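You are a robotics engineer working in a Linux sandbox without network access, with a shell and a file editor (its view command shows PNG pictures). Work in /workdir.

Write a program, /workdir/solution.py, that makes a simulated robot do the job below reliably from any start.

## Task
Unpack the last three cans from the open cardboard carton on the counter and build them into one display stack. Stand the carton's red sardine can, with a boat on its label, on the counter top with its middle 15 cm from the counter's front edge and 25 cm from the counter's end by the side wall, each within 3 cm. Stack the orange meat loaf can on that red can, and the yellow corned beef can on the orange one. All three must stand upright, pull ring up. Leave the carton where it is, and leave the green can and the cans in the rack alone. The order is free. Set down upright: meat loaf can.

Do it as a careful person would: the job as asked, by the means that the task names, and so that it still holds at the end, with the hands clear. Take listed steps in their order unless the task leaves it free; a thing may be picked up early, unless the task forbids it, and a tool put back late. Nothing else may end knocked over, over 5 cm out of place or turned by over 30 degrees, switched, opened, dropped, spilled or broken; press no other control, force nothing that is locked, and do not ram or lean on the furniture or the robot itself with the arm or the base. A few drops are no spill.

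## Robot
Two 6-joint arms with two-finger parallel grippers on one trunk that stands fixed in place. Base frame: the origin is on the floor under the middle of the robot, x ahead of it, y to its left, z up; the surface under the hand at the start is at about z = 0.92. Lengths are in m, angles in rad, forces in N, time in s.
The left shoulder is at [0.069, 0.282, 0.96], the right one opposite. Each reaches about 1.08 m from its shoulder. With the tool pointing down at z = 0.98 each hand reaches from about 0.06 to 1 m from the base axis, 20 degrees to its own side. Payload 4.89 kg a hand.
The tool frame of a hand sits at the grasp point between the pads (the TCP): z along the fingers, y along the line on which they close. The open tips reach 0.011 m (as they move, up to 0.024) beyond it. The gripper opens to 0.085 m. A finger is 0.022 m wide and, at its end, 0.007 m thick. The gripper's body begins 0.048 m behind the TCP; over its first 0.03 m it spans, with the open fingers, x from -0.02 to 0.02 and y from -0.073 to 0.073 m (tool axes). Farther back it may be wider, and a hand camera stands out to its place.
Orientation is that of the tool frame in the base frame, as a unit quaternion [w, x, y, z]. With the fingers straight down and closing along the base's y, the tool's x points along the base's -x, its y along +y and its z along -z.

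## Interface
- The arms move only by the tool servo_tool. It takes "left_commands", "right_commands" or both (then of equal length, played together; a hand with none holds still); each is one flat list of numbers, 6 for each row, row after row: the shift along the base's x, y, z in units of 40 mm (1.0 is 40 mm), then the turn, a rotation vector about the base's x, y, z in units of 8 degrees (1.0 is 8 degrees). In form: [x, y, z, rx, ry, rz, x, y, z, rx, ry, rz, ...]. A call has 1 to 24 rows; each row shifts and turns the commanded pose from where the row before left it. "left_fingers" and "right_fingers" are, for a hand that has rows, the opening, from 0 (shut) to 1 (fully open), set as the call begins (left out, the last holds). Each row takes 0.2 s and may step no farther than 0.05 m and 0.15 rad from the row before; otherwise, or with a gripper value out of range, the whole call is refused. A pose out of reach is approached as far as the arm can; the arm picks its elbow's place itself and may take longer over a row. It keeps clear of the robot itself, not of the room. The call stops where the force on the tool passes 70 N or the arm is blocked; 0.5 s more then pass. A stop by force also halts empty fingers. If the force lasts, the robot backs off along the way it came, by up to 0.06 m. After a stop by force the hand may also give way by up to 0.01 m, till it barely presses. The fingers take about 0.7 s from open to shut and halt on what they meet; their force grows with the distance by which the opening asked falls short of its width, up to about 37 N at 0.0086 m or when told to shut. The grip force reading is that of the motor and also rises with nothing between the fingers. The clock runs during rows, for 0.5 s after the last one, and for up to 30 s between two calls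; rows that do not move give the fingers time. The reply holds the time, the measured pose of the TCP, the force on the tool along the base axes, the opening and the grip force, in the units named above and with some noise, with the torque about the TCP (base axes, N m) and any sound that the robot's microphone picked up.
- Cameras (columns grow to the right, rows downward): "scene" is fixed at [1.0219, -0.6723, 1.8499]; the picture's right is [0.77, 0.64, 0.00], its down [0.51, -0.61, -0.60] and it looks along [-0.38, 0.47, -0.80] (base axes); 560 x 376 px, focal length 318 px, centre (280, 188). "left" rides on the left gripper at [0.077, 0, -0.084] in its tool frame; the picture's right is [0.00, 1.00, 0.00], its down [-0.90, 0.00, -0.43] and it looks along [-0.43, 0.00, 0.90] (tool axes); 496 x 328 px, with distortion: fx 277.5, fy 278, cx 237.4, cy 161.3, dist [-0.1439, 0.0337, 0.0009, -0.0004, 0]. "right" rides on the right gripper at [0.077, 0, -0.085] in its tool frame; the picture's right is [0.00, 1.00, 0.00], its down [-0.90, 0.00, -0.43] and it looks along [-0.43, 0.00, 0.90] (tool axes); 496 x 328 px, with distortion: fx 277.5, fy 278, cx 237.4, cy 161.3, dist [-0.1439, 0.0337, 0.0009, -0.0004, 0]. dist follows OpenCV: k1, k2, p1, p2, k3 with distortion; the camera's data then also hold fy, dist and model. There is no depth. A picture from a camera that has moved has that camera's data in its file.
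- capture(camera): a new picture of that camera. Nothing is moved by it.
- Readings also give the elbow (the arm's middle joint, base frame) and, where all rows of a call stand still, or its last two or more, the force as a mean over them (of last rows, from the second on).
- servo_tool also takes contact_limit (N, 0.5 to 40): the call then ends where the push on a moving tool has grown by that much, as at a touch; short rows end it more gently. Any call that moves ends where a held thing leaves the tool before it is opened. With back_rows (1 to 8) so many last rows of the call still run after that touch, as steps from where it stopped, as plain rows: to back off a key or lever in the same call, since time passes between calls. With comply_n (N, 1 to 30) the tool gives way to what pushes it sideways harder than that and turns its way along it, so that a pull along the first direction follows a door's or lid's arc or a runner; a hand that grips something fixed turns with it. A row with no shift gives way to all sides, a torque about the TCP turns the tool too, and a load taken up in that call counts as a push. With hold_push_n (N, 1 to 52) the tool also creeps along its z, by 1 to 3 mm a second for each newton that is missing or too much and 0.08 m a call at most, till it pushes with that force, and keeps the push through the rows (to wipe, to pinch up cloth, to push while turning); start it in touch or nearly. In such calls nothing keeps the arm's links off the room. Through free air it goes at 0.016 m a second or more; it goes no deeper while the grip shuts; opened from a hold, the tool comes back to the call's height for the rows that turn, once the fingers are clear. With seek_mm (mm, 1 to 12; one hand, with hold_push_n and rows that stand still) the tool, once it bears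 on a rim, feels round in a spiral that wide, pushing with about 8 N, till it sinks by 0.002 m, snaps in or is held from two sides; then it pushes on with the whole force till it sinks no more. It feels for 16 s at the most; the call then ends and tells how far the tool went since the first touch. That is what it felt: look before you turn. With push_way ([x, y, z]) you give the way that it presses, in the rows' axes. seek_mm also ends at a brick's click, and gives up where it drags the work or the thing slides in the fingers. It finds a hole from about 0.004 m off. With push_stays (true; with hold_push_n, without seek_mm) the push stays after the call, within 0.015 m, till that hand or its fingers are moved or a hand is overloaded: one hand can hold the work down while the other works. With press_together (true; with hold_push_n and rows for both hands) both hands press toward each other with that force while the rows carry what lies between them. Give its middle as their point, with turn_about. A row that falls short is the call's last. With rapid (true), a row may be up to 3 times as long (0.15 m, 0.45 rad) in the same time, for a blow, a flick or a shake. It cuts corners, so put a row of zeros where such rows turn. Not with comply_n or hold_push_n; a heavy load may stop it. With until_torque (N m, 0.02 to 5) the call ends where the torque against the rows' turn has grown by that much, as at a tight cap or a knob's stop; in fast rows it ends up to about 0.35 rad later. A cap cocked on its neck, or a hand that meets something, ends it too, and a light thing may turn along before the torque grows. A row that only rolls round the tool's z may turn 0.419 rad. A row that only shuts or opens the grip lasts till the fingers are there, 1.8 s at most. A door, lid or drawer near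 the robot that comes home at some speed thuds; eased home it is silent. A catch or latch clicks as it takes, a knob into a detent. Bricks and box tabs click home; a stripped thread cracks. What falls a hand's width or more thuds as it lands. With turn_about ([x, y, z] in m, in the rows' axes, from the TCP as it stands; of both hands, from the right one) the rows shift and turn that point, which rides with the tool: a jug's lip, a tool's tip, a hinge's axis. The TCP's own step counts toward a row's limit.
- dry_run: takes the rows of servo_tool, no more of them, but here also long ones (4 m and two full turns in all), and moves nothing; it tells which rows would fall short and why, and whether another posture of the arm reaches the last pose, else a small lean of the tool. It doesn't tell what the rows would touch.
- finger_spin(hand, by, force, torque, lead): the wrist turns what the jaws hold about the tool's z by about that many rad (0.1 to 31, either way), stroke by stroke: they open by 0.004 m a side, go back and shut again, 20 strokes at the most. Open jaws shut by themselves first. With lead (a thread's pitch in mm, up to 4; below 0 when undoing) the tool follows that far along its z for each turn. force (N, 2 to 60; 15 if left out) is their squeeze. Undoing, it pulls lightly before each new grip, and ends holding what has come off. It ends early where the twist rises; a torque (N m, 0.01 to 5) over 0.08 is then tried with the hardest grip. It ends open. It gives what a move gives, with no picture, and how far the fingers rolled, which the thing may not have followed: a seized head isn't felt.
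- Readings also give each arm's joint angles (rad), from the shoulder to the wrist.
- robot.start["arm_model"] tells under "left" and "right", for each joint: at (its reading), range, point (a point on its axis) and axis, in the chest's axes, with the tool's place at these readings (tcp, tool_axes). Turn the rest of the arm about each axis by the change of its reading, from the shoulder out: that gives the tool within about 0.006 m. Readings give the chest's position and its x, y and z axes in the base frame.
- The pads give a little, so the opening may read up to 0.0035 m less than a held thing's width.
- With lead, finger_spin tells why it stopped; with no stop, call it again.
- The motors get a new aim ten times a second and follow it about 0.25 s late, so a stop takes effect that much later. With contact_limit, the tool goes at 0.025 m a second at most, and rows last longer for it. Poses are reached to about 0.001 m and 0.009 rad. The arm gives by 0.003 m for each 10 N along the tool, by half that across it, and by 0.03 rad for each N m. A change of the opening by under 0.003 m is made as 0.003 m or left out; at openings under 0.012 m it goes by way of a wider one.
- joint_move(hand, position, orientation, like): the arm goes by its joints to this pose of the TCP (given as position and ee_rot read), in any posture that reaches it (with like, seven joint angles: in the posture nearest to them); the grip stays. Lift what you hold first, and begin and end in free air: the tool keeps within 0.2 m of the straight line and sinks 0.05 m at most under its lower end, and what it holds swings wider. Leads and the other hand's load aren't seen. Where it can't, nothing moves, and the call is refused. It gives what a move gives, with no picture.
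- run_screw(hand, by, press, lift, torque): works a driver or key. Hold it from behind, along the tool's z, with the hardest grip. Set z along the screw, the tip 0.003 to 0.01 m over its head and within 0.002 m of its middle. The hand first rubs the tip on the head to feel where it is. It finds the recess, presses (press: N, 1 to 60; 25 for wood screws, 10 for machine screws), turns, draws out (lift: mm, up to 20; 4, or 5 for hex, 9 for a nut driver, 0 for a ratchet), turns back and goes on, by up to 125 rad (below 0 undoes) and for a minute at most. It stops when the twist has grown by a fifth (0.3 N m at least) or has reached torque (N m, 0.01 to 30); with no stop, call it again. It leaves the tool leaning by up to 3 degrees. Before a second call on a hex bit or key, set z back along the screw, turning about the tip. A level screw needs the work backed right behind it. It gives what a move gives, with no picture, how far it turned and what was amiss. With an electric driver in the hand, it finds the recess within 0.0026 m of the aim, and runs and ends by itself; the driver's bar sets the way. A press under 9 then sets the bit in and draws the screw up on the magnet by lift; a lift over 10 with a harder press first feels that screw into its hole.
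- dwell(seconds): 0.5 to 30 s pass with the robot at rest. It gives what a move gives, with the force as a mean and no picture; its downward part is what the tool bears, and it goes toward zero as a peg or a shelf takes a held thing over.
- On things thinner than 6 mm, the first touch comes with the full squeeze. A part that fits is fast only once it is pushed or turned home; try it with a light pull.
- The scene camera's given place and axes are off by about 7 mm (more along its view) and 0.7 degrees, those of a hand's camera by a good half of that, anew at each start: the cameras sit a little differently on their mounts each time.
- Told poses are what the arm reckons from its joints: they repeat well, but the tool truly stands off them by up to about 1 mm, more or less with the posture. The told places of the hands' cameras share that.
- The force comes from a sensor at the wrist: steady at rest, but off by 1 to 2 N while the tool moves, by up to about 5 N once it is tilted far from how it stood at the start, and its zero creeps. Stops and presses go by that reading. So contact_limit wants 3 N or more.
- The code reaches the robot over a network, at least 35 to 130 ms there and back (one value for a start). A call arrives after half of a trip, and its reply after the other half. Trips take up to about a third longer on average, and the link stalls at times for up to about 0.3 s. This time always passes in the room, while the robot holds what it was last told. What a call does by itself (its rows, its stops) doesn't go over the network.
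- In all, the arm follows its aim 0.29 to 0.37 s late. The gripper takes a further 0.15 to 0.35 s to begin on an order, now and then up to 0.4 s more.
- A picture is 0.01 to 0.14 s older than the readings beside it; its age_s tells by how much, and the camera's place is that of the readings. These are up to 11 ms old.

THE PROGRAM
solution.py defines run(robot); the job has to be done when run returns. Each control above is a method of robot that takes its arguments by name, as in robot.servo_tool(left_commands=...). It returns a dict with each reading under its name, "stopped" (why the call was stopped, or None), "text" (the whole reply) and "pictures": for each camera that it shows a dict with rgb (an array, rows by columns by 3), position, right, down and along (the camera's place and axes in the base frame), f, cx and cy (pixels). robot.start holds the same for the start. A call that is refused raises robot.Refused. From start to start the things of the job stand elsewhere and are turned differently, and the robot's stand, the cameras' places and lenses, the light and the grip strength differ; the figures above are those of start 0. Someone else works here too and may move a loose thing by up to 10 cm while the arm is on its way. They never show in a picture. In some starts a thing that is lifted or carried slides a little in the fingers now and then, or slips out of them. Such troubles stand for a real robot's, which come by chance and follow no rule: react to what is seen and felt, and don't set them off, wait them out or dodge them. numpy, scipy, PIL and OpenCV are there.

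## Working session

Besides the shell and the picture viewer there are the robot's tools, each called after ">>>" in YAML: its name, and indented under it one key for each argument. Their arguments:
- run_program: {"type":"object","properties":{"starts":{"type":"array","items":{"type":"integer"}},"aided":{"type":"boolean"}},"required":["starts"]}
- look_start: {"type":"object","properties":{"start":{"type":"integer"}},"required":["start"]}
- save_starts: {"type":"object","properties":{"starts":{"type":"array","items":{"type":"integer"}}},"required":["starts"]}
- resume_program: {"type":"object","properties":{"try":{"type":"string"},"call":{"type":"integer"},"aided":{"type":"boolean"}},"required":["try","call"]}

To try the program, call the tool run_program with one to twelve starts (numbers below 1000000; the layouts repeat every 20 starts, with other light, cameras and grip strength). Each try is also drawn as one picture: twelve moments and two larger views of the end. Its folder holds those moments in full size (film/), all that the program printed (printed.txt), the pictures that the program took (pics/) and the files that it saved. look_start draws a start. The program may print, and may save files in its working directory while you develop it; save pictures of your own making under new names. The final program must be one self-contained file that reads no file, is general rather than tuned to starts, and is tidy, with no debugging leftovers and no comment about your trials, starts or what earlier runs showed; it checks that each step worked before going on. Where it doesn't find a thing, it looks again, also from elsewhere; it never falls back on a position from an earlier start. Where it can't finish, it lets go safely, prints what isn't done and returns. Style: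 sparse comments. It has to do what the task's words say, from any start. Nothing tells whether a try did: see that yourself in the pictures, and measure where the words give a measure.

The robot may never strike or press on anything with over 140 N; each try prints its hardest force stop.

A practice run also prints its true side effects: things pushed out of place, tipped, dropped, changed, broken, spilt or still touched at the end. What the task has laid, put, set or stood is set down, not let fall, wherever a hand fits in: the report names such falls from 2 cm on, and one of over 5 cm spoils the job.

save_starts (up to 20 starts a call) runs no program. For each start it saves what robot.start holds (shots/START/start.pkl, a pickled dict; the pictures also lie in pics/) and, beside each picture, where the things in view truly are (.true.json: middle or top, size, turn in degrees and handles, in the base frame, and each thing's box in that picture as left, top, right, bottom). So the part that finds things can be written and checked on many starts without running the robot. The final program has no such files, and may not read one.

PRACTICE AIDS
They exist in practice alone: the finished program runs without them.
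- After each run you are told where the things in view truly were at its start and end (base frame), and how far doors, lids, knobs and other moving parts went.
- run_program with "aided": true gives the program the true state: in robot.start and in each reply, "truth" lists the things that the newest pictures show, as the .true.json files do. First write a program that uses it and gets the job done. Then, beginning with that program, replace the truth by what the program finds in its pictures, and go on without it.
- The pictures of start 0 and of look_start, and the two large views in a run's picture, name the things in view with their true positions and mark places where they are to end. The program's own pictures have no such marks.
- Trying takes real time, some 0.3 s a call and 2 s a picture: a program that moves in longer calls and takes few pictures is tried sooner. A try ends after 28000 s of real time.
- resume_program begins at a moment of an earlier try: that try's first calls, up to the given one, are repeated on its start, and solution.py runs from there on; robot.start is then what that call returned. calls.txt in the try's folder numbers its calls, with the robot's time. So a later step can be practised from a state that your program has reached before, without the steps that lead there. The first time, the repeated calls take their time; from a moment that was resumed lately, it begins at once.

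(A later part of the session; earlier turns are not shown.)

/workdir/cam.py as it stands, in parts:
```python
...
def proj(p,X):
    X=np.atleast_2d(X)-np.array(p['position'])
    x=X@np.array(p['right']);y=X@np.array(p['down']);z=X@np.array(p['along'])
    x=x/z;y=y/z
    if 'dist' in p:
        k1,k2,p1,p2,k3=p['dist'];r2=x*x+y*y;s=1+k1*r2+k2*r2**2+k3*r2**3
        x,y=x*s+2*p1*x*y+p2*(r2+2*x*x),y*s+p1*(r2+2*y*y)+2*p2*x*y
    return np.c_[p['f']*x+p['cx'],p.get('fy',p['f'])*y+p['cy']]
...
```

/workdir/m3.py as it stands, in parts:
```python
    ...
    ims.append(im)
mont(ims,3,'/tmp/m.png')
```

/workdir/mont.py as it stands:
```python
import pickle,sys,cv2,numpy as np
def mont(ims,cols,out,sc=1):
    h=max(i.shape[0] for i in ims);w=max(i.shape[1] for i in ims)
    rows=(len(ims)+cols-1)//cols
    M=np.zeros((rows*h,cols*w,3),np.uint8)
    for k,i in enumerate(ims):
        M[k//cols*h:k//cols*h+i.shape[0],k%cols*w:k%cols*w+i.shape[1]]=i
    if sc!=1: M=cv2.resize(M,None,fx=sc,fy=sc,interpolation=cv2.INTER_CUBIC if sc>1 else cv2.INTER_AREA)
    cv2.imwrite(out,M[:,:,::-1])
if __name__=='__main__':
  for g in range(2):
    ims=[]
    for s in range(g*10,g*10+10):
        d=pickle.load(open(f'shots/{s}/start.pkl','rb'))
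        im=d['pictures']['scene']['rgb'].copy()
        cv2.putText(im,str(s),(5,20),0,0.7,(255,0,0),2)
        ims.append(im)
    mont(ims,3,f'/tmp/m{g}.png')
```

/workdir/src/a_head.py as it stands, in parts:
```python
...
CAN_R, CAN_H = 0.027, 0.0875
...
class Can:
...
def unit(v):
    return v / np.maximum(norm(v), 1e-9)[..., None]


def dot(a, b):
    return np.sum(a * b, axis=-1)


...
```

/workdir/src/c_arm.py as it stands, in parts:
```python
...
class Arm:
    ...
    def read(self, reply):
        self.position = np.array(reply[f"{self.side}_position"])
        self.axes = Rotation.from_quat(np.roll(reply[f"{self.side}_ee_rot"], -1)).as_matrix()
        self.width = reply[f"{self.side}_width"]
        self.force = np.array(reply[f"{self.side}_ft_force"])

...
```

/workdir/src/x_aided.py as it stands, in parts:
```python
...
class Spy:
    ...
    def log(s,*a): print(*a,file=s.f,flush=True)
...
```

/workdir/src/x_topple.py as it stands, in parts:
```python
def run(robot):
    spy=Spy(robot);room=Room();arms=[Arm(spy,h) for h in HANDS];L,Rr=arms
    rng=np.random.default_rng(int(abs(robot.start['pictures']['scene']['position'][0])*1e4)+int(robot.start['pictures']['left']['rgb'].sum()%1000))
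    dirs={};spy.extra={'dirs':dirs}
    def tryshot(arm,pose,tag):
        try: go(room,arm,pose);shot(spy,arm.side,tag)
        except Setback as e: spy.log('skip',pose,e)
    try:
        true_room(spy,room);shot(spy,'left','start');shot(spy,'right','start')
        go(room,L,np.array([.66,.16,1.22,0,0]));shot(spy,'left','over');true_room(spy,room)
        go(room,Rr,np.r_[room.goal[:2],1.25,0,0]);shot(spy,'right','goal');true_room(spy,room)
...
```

>>> run_program:
  starts: [27,30,33,42,56,61]
  aided: true

```text
start 27: the program ran to its end; ended at 135 s after 84 calls; force stops 0; side effects: red front tipped; beef box tipped; loaf box tipped; boat-label sardine can was let fall 5 cm into its place; picture: runs/008_start27/film.png
truly, at the start (base frame, m): boat-label sardine can middle [0.75, 0.097, 0.968], turned -90.0 degrees; counter top top [0.77, 0.15, 0.92], turned -90.0 degrees; meat loaf can middle [0.69, 0.172, 0.968], turned -90.0 degrees; corned beef can middle [0.75, 0.247, 0.968], turned -90.0 degrees; sardine carton right flap middle [0.72, 0.001, 1.017], turned to 186.0 degrees (shut 0.0, open 194.0); sardine carton front flap middle [0.608, 0.172, 0.983], turned to 248.0 degrees (shut 0.0, open 252.0); cloth drawer middle [0.648, -0.141, 0.848], slid to 0.0 (shut 0.0, open 0.28)
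truly, at the end (base frame, m): boat-label sardine can middle [0.704, 0.145, 0.951], turned -156.0 degrees; counter top top [0.77, 0.15, 0.92], turned -90.0 degrees; meat loaf can middle [0.609, -0.202, 0.947], turned -103.0 degrees; corned beef can middle [0.672, 0.571, 0.947], turned -174.0 degrees; sardine carton left flap middle [0.72, 0.342, 1.017], turned to 186.0 degrees (shut 0.0, open 194.0); coin middle [0.8, 0.76, 0.921], turned -90.0 degrees; sardine carton front flap middle [0.608, 0.172, 0.983], turned to 248.0 degrees (shut 0.0, open 252.0); sardine carton middle [0.72, 0.172, 0.97], turned -90.0 degrees; sardine carton back flap middle [0.86, 0.172, 1.016], turned to 192.1 degrees (shut 0.0, open 196.0); delivery card middle [0.84, 0.88, 0.92], turned -86.0 degrees; rubber stamp middle [1.0, 0.77, 0.959], turned -90.0 degrees
truly, parts that move: sardine carton right flap turns from 0 (shut) to 194 (open) degrees: 186 at the start, 186 to 186 on the way, 186 at the end; sardine carton front flap turns from 0 (shut) to 252 (open) degrees: 248 at the start, 248 to 248 on the way, 248 at the end; cloth drawer slides from 0 (shut) to 280 (open) mm: 0 at the start, 0 to 0 on the way, 0 at the end; sardine carton left flap turns from 0 (shut) to 194 (open) degrees: 186 at the start, 186 to 186 on the way, 186 at the end; sardine carton back flap turns from 0 (shut) to 196 (open) degrees: 192.1 at the start, 192.1 to 192.1 on the way, 192.1 at the end
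orange [ 0.609 -0.202  0.947] 90 -103.0 168.0
red [0.704 0.145 0.951] 90 -156.0 -66.0
yellow [0.672 0.571 0.947] 90 -174.0 96.0

start 30: the program ran to its end; ended at 143 s after 83 calls; force stops 0; side effects: red front tipped; beef box tipped; loaf box tipped; boat-label sardine can was let fall 3 cm into its place; picture: runs/008_start30/film.png
truly, at the start (base frame, m): boat-label sardine can middle [0.65, 0.043, 0.968], turned -90.0 degrees; counter top top [0.67, 0.1, 0.92], turned -90.0 degrees; meat loaf can middle [0.59, 0.118, 0.968], turned -90.0 degrees; corned beef can middle [0.65, 0.193, 0.968], turned -90.0 degrees; sardine carton left flap middle [0.62, 0.288, 1.017], turned to 186.0 degrees (shut 0.0, open 194.0); sardine carton front flap middle [0.508, 0.118, 0.983], turned to 248.0 degrees (shut 0.0, open 252.0); sardine carton right flap middle [0.62, -0.053, 1.017], turned to 186.0 degrees (shut 0.0, open 194.0); sardine carton middle [0.62, 0.118, 0.97], turned -90.0 degrees
truly, at the end (base frame, m): boat-label sardine can middle [0.493, 0.448, 0.947], turned 153.0 degrees; counter top top [0.67, 0.1, 0.92], turned -90.0 degrees; meat loaf can middle [0.615, 0.146, 0.951], turned 1.0 degrees; corned beef can middle [0.612, -0.235, 0.947], turned -31.0 degrees; sardine carton left flap middle [0.62, 0.288, 1.017], turned to 186.0 degrees (shut 0.0, open 194.0); card drawer middle [0.548, 0.382, 0.848], slid to 0.0 (shut 0.0, open 0.28); sardine carton front flap middle [0.508, 0.118, 0.983], turned to 248.0 degrees (shut 0.0, open 252.0); sardine carton middle [0.62, 0.118, 0.97], turned -90.0 degrees; sardine carton back flap middle [0.76, 0.118, 1.016], turned to 192.1 degrees (shut 0.0, open 196.0); coin middle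 [0.735, 0.685, 0.921], turned -20.0 degrees
truly, parts that move: sardine carton left flap turns from 0 (shut) to 194 (open) degrees: 186 at the start, 186 to 186 on the way, 186 at the end; sardine carton front flap turns from 0 (shut) to 252 (open) degrees: 248 at the start, 248 to 248 on the way, 248 at the end; sardine carton right flap turns from 0 (shut) to 194 (open) degrees: 186 at the start, 186 to 186 on the way, 186 at the end; sardine carton back flap turns from 0 (shut) to 196 (open) degrees: 192.1 at the start, 192.1 to 192.1 on the way, 192.1 at the end; card drawer slides from 0 (shut) to 280 (open) mm: 0 at the start, 0 to 0 on the way, 0 at the end; cloth drawer slides from 0 (shut) to 280 (open) mm: 0 at the start, 0 to 0 on the way, 0 at the end
yellow [ 0.612 -0.235  0.947] 90 -31.0 59.0
orange [0.615 0.146 0.951] 90 1.0 91.0
red [0.493 0.448 0.947] 90 153.0 -118.0

start 33: the program crashed; ended at 32 s after 21 calls; force stops 0; side effects: red front tipped; boat-label sardine can was let fall 5 cm into its place; picture: runs/008_start33/film.png
truly, at the start (base frame, m): boat-label sardine can middle [0.7, 0.037, 0.968], turned -90.0 degrees; counter top top [0.72, 0.1, 0.92], turned -90.0 degrees; meat loaf can middle [0.64, 0.112, 0.968], turned -90.0 degrees; corned beef can middle [0.7, 0.187, 0.968], turned -90.0 degrees; sardine carton front flap middle [0.558, 0.112, 0.983], turned to 248.0 degrees (shut 0.0, open 252.0); sardine carton right flap middle [0.67, -0.059, 1.017], turned to 186.0 degrees (shut 0.0, open 194.0); sardine carton left flap middle [0.67, 0.283, 1.017], turned to 186.0 degrees (shut 0.0, open 194.0); sardine carton middle [0.67, 0.112, 0.97], turned -90.0 degrees; cloth drawer middle [0.598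, -0.191, 0.848], slid to 0.0 (shut 0.0, open 0.28)
truly, at the end (base frame, m): boat-label sardine can middle [0.629, -0.182, 0.947], turned 103.0 degrees; counter top top [0.72, 0.1, 0.92], turned -90.0 degrees; meat loaf can middle [0.64, 0.112, 0.968], turned -90.0 degrees; corned beef can middle [0.7, 0.187, 0.968], turned -90.0 degrees; sardine carton right flap middle [0.67, -0.059, 1.017], turned to 186.0 degrees (shut 0.0, open 194.0); fish-label sardine can middle [0.82, -0.218, 0.964], turned -90.0 degrees; cloth drawer middle [0.598, -0.191, 0.848], slid to 0.0 (shut 0.0, open 0.28); sardine carton front flap middle [0.558, 0.112, 0.983], turned to 248.0 degrees (shut 0.0, open 252.0); sardine carton middle [0.67, 0.112, 0.97], turned -90.0 degrees; price card middle [0.78, -0.4, 0.92], turned -82.0 degrees; sardine carton back flap middle [0.81, 0.112, 1.016], turned to 192.1 degrees (shut 0.0, open 196.0)
truly, parts that move: sardine carton front flap turns from 0 (shut) to 252 (open) degrees: 248 at the start, 248 to 248 on the way, 248 at the end; sardine carton right flap turns from 0 (shut) to 194 (open) degrees: 186 at the start, 186 to 186 on the way, 186 at the end; sardine carton left flap turns from 0 (shut) to 194 (open) degrees: 186 at the start, 186 to 186 on the way, 186 at the end; cloth drawer slides from 0 (shut) to 280 (open) mm: 0 at the start, 0 to 0 on the way, 0 at the end; sardine carton back flap turns from 0 (shut) to 196 (open) degrees: 192.1 at the start, 192.1 to 192.1 on the way, 192.1 at the end; card drawer slides from 0 (shut) to 280 (open) mm: 0 at the start, 0 to 0 on the way, 0 at the end
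setback red stopped in row 19 (left hand): the held thing left the tool;
red [ 0.629 -0.182  0.947] 90 103.0 None
Traceback (most recent call last):
  File "solution.py", line 538, in run
    go(room,L,PARK['left']);tryshot(Rr,np.r_[c[:2]+rng.uniform(-.06,.06,2),1.2,rng.uniform(-.5,.5),0],'high');tryshot(Rr,np.r_[c[:2],1.06,wrap(2*ax)/2,0.1],'mid')
    ~~^^^^^^^^^^^^^^^^^^^^^
  File "solution.py", line 438, in go
    if w is None: raise Setback('no route')
                  ^^^^^^^^^^^^^^^^^^^^^^^^^
<run_path>.Setback: no route

start 42: the program ran to its end; ended at 144 s after 82 calls; force stops 0; side effects: red front tipped; beef box tipped; loaf box tipped; picture: runs/008_start42/film.png
truly, at the start (base frame, m): boat-label sardine can middle [0.7, 0.084, 0.968], turned -90.0 degrees; counter top top [0.72, 0.15, 0.92], turned -90.0 degrees; meat loaf can middle [0.64, 0.159, 0.968], turned -90.0 degrees; corned beef can middle [0.7, 0.234, 0.968], turned -90.0 degrees; sardine carton left flap middle [0.67, 0.329, 1.017], turned to 186.0 degrees (shut 0.0, open 194.0); sardine carton front flap middle [0.558, 0.159, 0.983], turned to 248.0 degrees (shut 0.0, open 252.0); sardine carton right flap middle [0.67, -0.012, 1.017], turned to 186.0 degrees (shut 0.0, open 194.0); sardine carton middle [0.67, 0.159, 0.97], turned -90.0 degrees; cloth drawer middle [0.598, -0.141, 0.848], slid to 0.0 (shut 0.0, open 0.28); card drawer middle [0.598, 0.432, 0.848], slid to 0.0 (shut 0.0, open 0.28); sardine carton back flap middle [0.81, 0.159, 1.016], turned to 192.1 degrees (shut 0.0, open 196.0); fish-label sardine can middle [0.82, -0.171, 0.964], turned -90.0 degrees
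truly, at the end (base frame, m): boat-label sardine can middle [0.693, 0.496, 0.947], turned -117.0 degrees; counter top top [0.72, 0.15, 0.92], turned -90.0 degrees; meat loaf can middle [0.613, 0.112, 0.951], turned -173.0 degrees; corned beef can middle [0.605, -0.208, 0.947], turned 42.0 degrees; sardine carton left flap middle [0.67, 0.329, 1.017], turned to 186.1 degrees (shut 0.0, open 194.0); coin middle [0.785, 0.735, 0.921], turned -20.0 degrees; sardine carton back flap middle [0.81, 0.159, 1.016], turned to 192.1 degrees (shut 0.0, open 196.0); coin middle [0.75, 0.76, 0.921], turned -90.0 degrees; sardine carton middle [0.67, 0.159, 0.97], turned -90.0 degrees; sardine carton front flap middle [0.559, 0.159, 0.983], turned to 248.0 degrees (shut 0.0, open 252.0); rubber stamp middle [0.95, 0.77, 0.959], turned -90.0 degrees; delivery card middle [0.79, 0.88, 0.92], turned -86.0 degrees
truly, parts that move: sardine carton left flap turns from 0 (shut) to 194 (open) degrees: 186 at the start, 186 to 186.1 on the way, 186.1 at the end; sardine carton front flap turns from 0 (shut) to 252 (open) degrees: 248 at the start, 248 to 248 on the way, 248 at the end; sardine carton right flap turns from 0 (shut) to 194 (open) degrees: 186 at the start, 186 to 186.1 on the way, 186.1 at the end; cloth drawer slides from 0 (shut) to 280 (open) mm: 0 at the start, 0 to 0 on the way, 0 at the end; card drawer slides from 0 (shut) to 280 (open) mm: 0 at the start, 0 to 0 on the way, 0 at the end; sardine carton back flap turns from 0 (shut) to 196 (open) degrees: 192.1 at the start, 192.1 to 192.1 on the way, 192.1 at the end
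yellow [ 0.605 -0.208  0.947] 90 42.0 131.0
orange [0.613 0.112 0.951] 90 -173.0 -73.0
red [0.693 0.496 0.947] 90 -117.0 -28.0

start 56: the program crashed; ended at 32 s after 21 calls; force stops 0; side effects: red front tipped; picture: runs/008_start56/film.png
truly, at the start (base frame, m): boat-label sardine can middle [0.7, 0.098, 0.968], turned -90.0 degrees; counter top top [0.72, 0.15, 0.92], turned -90.0 degrees; meat loaf can middle [0.64, 0.173, 0.968], turned -90.0 degrees; corned beef can middle [0.7, 0.248, 0.968], turned -90.0 degrees; sardine carton front flap middle [0.558, 0.173, 0.983], turned to 248.0 degrees (shut 0.0, open 252.0); sardine carton left flap middle [0.67, 0.343, 1.017], turned to 186.0 degrees (shut 0.0, open 194.0); sardine carton middle [0.67, 0.173, 0.97], turned -90.0 degrees; sardine carton right flap middle [0.67, 0.002, 1.017], turned to 186.0 degrees (shut 0.0, open 194.0); sardine carton back flap middle [0.81, 0.173, 1.016], turned to 192.1 degrees (shut 0.0, open 196.0); card drawer middle [0.598, 0.432, 0.848], slid to 0.0 (shut 0.0, open 0.28)
truly, at the end (base frame, m): boat-label sardine can middle [0.602, -0.155, 0.947], turned 120.0 degrees; counter top top [0.72, 0.15, 0.92], turned -90.0 degrees; meat loaf can middle [0.64, 0.173, 0.968], turned -90.0 degrees; corned beef can middle [0.7, 0.248, 0.968], turned -90.0 degrees; sardine carton right flap middle [0.67, 0.002, 1.017], turned to 186.0 degrees (shut 0.0, open 194.0); fish-label sardine can middle [0.82, -0.157, 0.964], turned -90.0 degrees; cloth drawer middle [0.598, -0.141, 0.848], slid to 0.0 (shut 0.0, open 0.28); price card middle [0.78, -0.35, 0.92], turned -82.0 degrees; sardine carton front flap middle [0.559, 0.173, 0.983], turned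 to 248.0 degrees (shut 0.0, open 252.0); sardine carton back flap middle [0.81, 0.173, 1.016], turned to 192.1 degrees (shut 0.0, open 196.0); sardine carton middle [0.67, 0.173, 0.97], turned -90.0 degrees
truly, parts that move: sardine carton front flap turns from 0 (shut) to 252 (open) degrees: 248 at the start, 248 to 248 on the way, 248 at the end; sardine carton left flap turns from 0 (shut) to 194 (open) degrees: 186 at the start, 186 to 186 on the way, 186 at the end; sardine carton right flap turns from 0 (shut) to 194 (open) degrees: 186 at the start, 186 to 186 on the way, 186 at the end; sardine carton back flap turns from 0 (shut) to 196 (open) degrees: 192.1 at the start, 192.1 to 192.1 on the way, 192.1 at the end; card drawer slides from 0 (shut) to 280 (open) mm: 0 at the start, 0 to 0 on the way, 0 at the end; cloth drawer slides from 0 (shut) to 280 (open) mm: 0 at the start, 0 to 0 on the way, 0 at the end
setback red stopped in row 18 (left hand): the held thing left the tool;
red [ 0.602 -0.155  0.947] 90 120.0 None
Traceback (most recent call last):
  File "solution.py", line 538, in run
    go(room,L,PARK['left']);tryshot(Rr,np.r_[c[:2]+rng.uniform(-.06,.06,2),1.2,rng.uniform(-.5,.5),0],'high');tryshot(Rr,np.r_[c[:2],1.06,wrap(2*ax)/2,0.1],'mid')
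    ~~^^^^^^^^^^^^^^^^^^^^^
  File "solution.py", line 438, in go
    if w is None: raise Setback('no route')
                  ^^^^^^^^^^^^^^^^^^^^^^^^^
<run_path>.Setback: no route

start 61: the program ran to its end; ended at 144 s after 85 calls; force stops 0; side effects: red front tipped; beef box tipped; loaf box tipped; picture: runs/008_start61/film.png
truly, at the start (base frame, m): boat-label sardine can middle [0.65, 0.093, 0.968], turned -90.0 degrees; counter top top [0.67, 0.15, 0.92], turned -90.0 degrees; meat loaf can middle [0.59, 0.168, 0.968], turned -90.0 degrees; corned beef can middle [0.65, 0.243, 0.968], turned -90.0 degrees; sardine carton front flap middle [0.508, 0.168, 0.983], turned to 248.0 degrees (shut 0.0, open 252.0); sardine carton left flap middle [0.62, 0.338, 1.017], turned to 186.0 degrees (shut 0.0, open 194.0); sardine carton right flap middle [0.62, -0.003, 1.017], turned to 186.0 degrees (shut 0.0, open 194.0); sardine carton middle [0.62, 0.168, 0.97], turned -90.0 degrees
truly, at the end (base frame, m): boat-label sardine can middle [0.552, -0.18, 0.947], turned 23.0 degrees; counter top top [0.67, 0.15, 0.92], turned -90.0 degrees; meat loaf can middle [0.608, 0.14, 0.951], turned 178.0 degrees; corned beef can middle [0.484, 0.512, 0.947], turned -95.0 degrees; sardine carton left flap middle [0.62, 0.338, 1.017], turned to 186.0 degrees (shut 0.0, open 194.0); sardine carton front flap middle [0.508, 0.168, 0.983], turned to 248.0 degrees (shut 0.0, open 252.0); sardine carton middle [0.62, 0.168, 0.97], turned -90.0 degrees; sardine carton back flap middle [0.76, 0.168, 1.016], turned to 192.1 degrees (shut 0.0, open 196.0)
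truly, parts that move: sardine carton front flap turns from 0 (shut) to 252 (open) degrees: 248 at the start, 248 to 248 on the way, 248 at the end; sardine carton left flap turns from 0 (shut) to 194 (open) degrees: 186 at the start, 186 to 186 on the way, 186 at the end; sardine carton right flap turns from 0 (shut) to 194 (open) degrees: 186 at the start, 186 to 186 on the way, 186 at the end; sardine carton back flap turns from 0 (shut) to 196 (open) degrees: 192.1 at the start, 192.1 to 192.1 on the way, 192.1 at the end; cloth drawer slides from 0 (shut) to 280 (open) mm: 0 at the start, 0 to 0 on the way, 0 at the end; card drawer slides from 0 (shut) to 280 (open) mm: 0 at the start, 0 to 0 on the way, 0 at the end
red [ 0.552 -0.18   0.947] 90 23.0 113.0
orange [0.608 0.14  0.951] 90 178.0 -93.0
yellow [0.484 0.512 0.947] 90 -95.0 -4.0
```

```bash
cd /workdir; cat > data.py <<'E'
import pickle,glob,numpy as np
NAMES={'red':'boat-label sardine can','orange':'meat loaf can','yellow':'corned beef can','green':'fish-label sardine can'}
def load(pat='runs/00[5-9]_start*'):
    return {r.split('/')[-1]:pickle.load(open(r+'/shots.pkl','rb')) for r in sorted(glob.glob(pat)) if glob.glob(r+'/shots.pkl')}
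E
python3 - <<'E'
from mont import *; from data import *
D=load('runs/008*');ims=[]
for r in ['008_start27','008_start30','008_start42','008_start61']:
    sel=[(i,s) for i,s in enumerate(D[r]) if s['tag'] in('end',) and s['cam']!='scene']
    for i,s in sel[:5]:
        im=s['pic']['rgb'].copy();cv2.putText(im,f"{r[9:]} {i} {s['tag']}",(5,20),0,0.6,(255,0,0),2);ims.append(im)
mont(ims,4,'/tmp/m.png',0.85)
E
```

```text
(no output)
```

View /tmp/m.png

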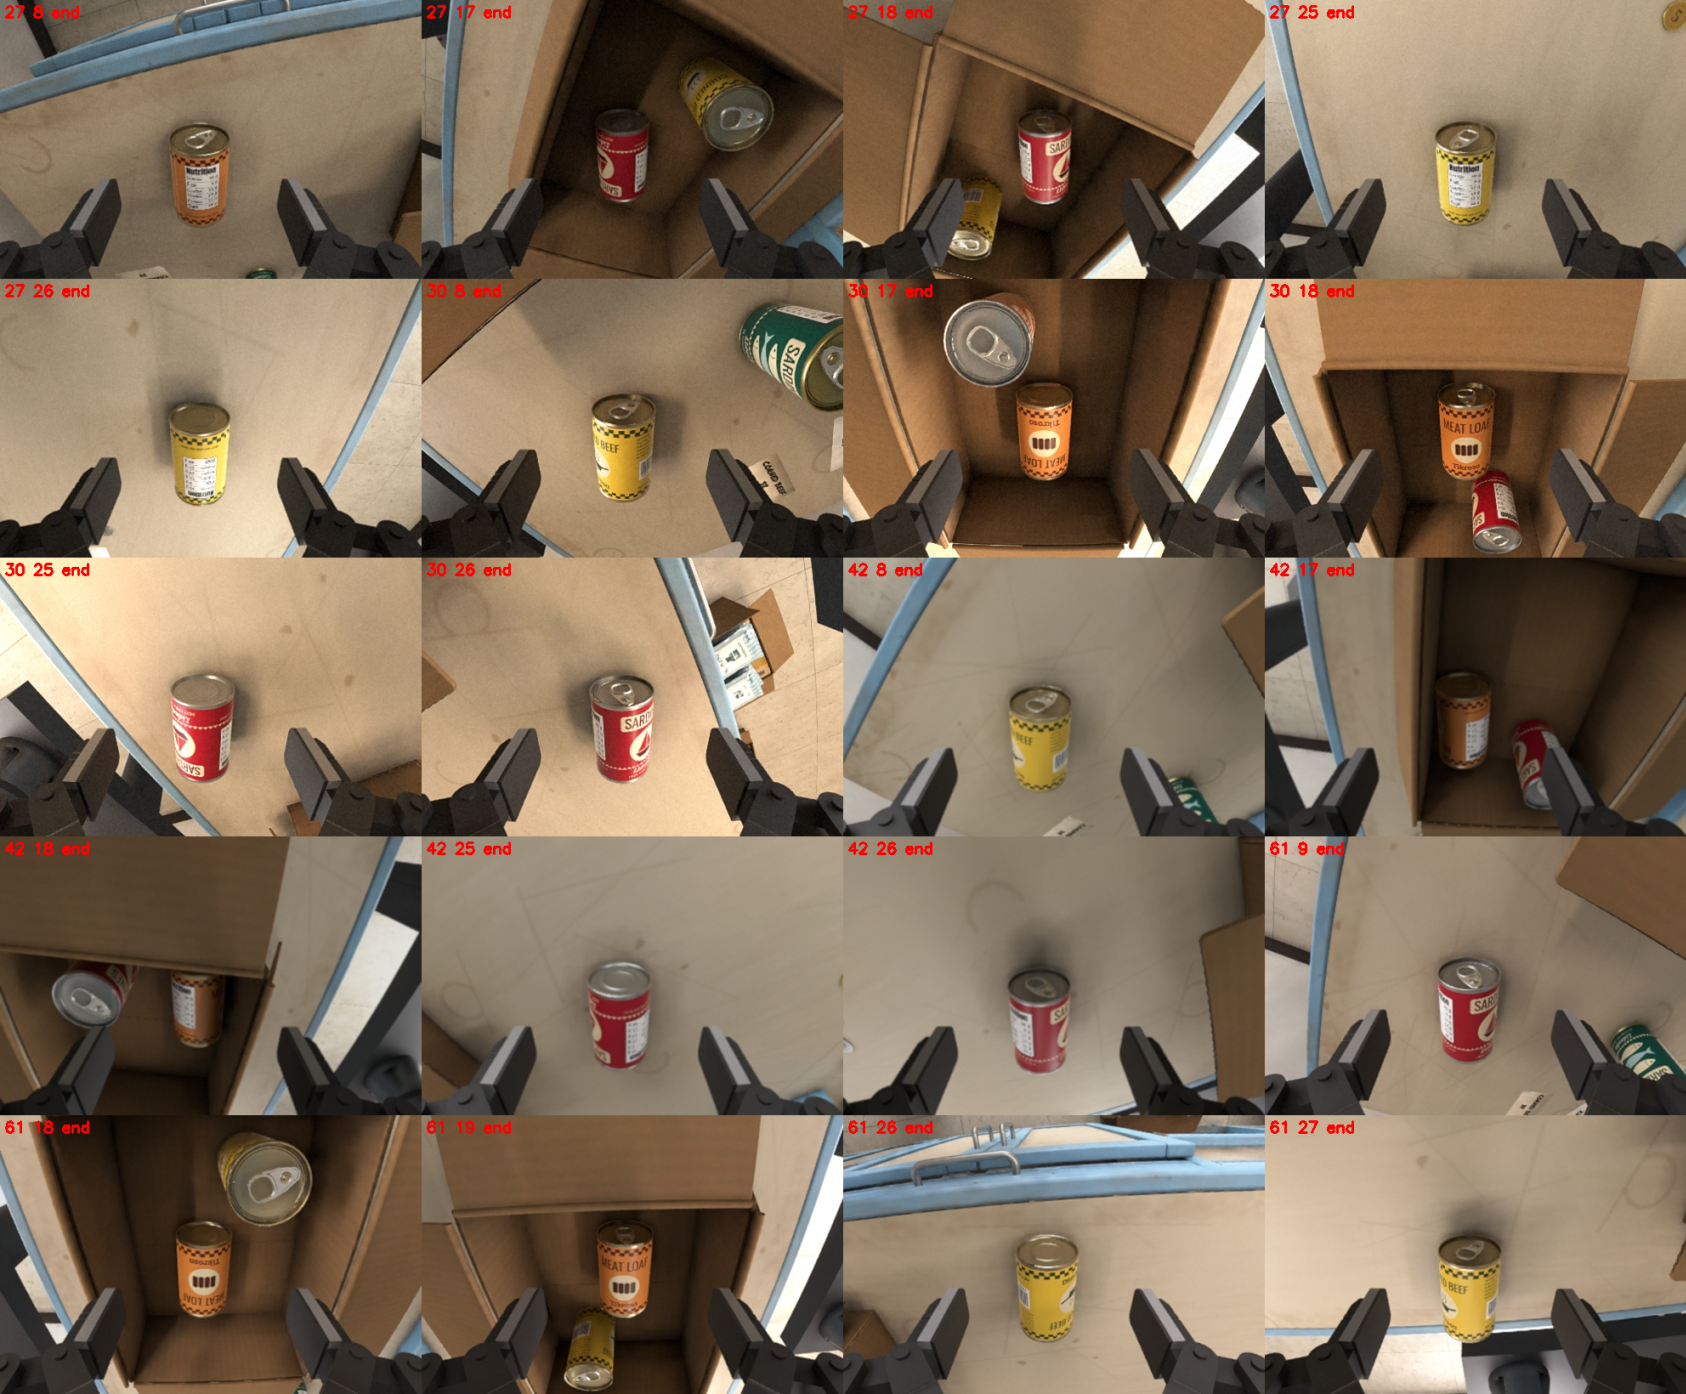

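```bash
cd /workdir; python3 -c "import matplotlib; print(matplotlib.__version__)"; cat >> data.py <<'E'
def true_cans(s,Can):
    out={}
    for k,n in NAMES.items():
        if n not in s['T']: continue
        t=s['T'][n]
        if t['tilt']<3: ax=np.array([0,0,1.])
        elif 87<t['tilt']<93:
            a=np.radians(t['yaw']+90);ax=np.array([np.cos(a),np.sin(a),0]);d=s['extra'].get('dirs',{}).get(k)
            if d is not None and d@ax<0: ax=-ax
        else: continue
        out[k]=Can(np.array(t['centre']),ax)
    return out
E
cat > t_col.py <<'E'
from data import *; from cam import *; from mont import mont
exec(open('src/a_head.py').read())
D=load();rng=np.random.default_rng(0)
W=420
def uv(px):
    l=np.log(px.astype(float)+4);return l[:,0]-l[:,1],l[:,1]-l[:,2]
ims=[]
cols={'red':(255,0,0),'orange':(255,140,0),'yellow':(220,220,0),'green':(0,200,0)}
for r in ['006_start0','007_start2','007_start5','007_start7','007_start8','007_start10','008_start27','008_start30','008_start33','008_start42','008_start56','008_start61']:
    im=np.full((W,W,3),255,np.uint8)
    def dots(px,c):
        a,b=uv(px)
        x=np.clip(((a+.8)*W/3.2).astype(int),0,W-1);y=np.clip((W-(b+.8)*W/3.2).astype(int),0,W-1);im[y,x]=c
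    for g in np.arange(-.5,2.5,.5):
        cv2.line(im,(int((g+.8)*W/3.2),0),(int((g+.8)*W/3.2),W),(220,220,220) if g else (0,0,0));cv2.line(im,(0,int(W-(g+.8)*W/3.2)),(W,int(W-(g+.8)*W/3.2)),(220,220,220) if g else (0,0,0))
    bg=[]
    for s in D[r]:
        if s['cam']!='left' or s['tag'] not in('over','pre','high','mid','end','after','lost'): continue
        p=s['pic'];rgb=cv2.GaussianBlur(p['rgb'],(0,0),1);m=np.ones(rgb.shape[:2],np.uint8)
        for k,c in true_cans(s,Can).items():
            v=unit(np.cross(c.axis,np.cross(p['position']-c.centre,c.axis)));w=np.cross(c.axis,v)
            if (c.centre-p['position'])@p['along']<.08: continue
            a=rng.uniform(-.9,.9,300);t=rng.uniform(-.03,.03,300)
            n=np.outer(np.cos(a),v)+np.outer(np.sin(a),w);X=c.centre+np.outer(t,c.axis)+CAN_R*n
            ok=dot(unit(p['position']-X),n)>.25
            q=proj(p,X[ok]).round().astype(int);q=q[(q[:,0]>0)&(q[:,0]<495)&(q[:,1]>0)&(q[:,1]<200)]
            dots(rgb[q[:,1],q[:,0]],cols[k])
            a=np.arange(16)*np.pi/8;X=np.vstack([c.centre+e*c.axis+.036*(np.outer(np.cos(a),v)+np.outer(np.sin(a),w)) for e in(-.052,.052)])
            cv2.fillConvexPoly(m,cv2.convexHull(np.clip(proj(p,X),-2000,2000).astype(np.int32)),0)
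        px=rgb[m>0];bg.append(px[rng.integers(0,len(px),400)])
    dots(np.vstack(bg),(0,0,200));cv2.putText(im,r,(150,20),0,.6,(0,0,0));ims.append(im)
mont(ims,4,'/tmp/m.png')
E
python3 t_col.py
```

```text
Traceback (most recent call last):
  File "<string>", line 1, in <module>
    import matplotlib; print(matplotlib.__version__)
    ^^^^^^^^^^^^^^^^^
ModuleNotFoundError: No module named 'matplotlib'
```

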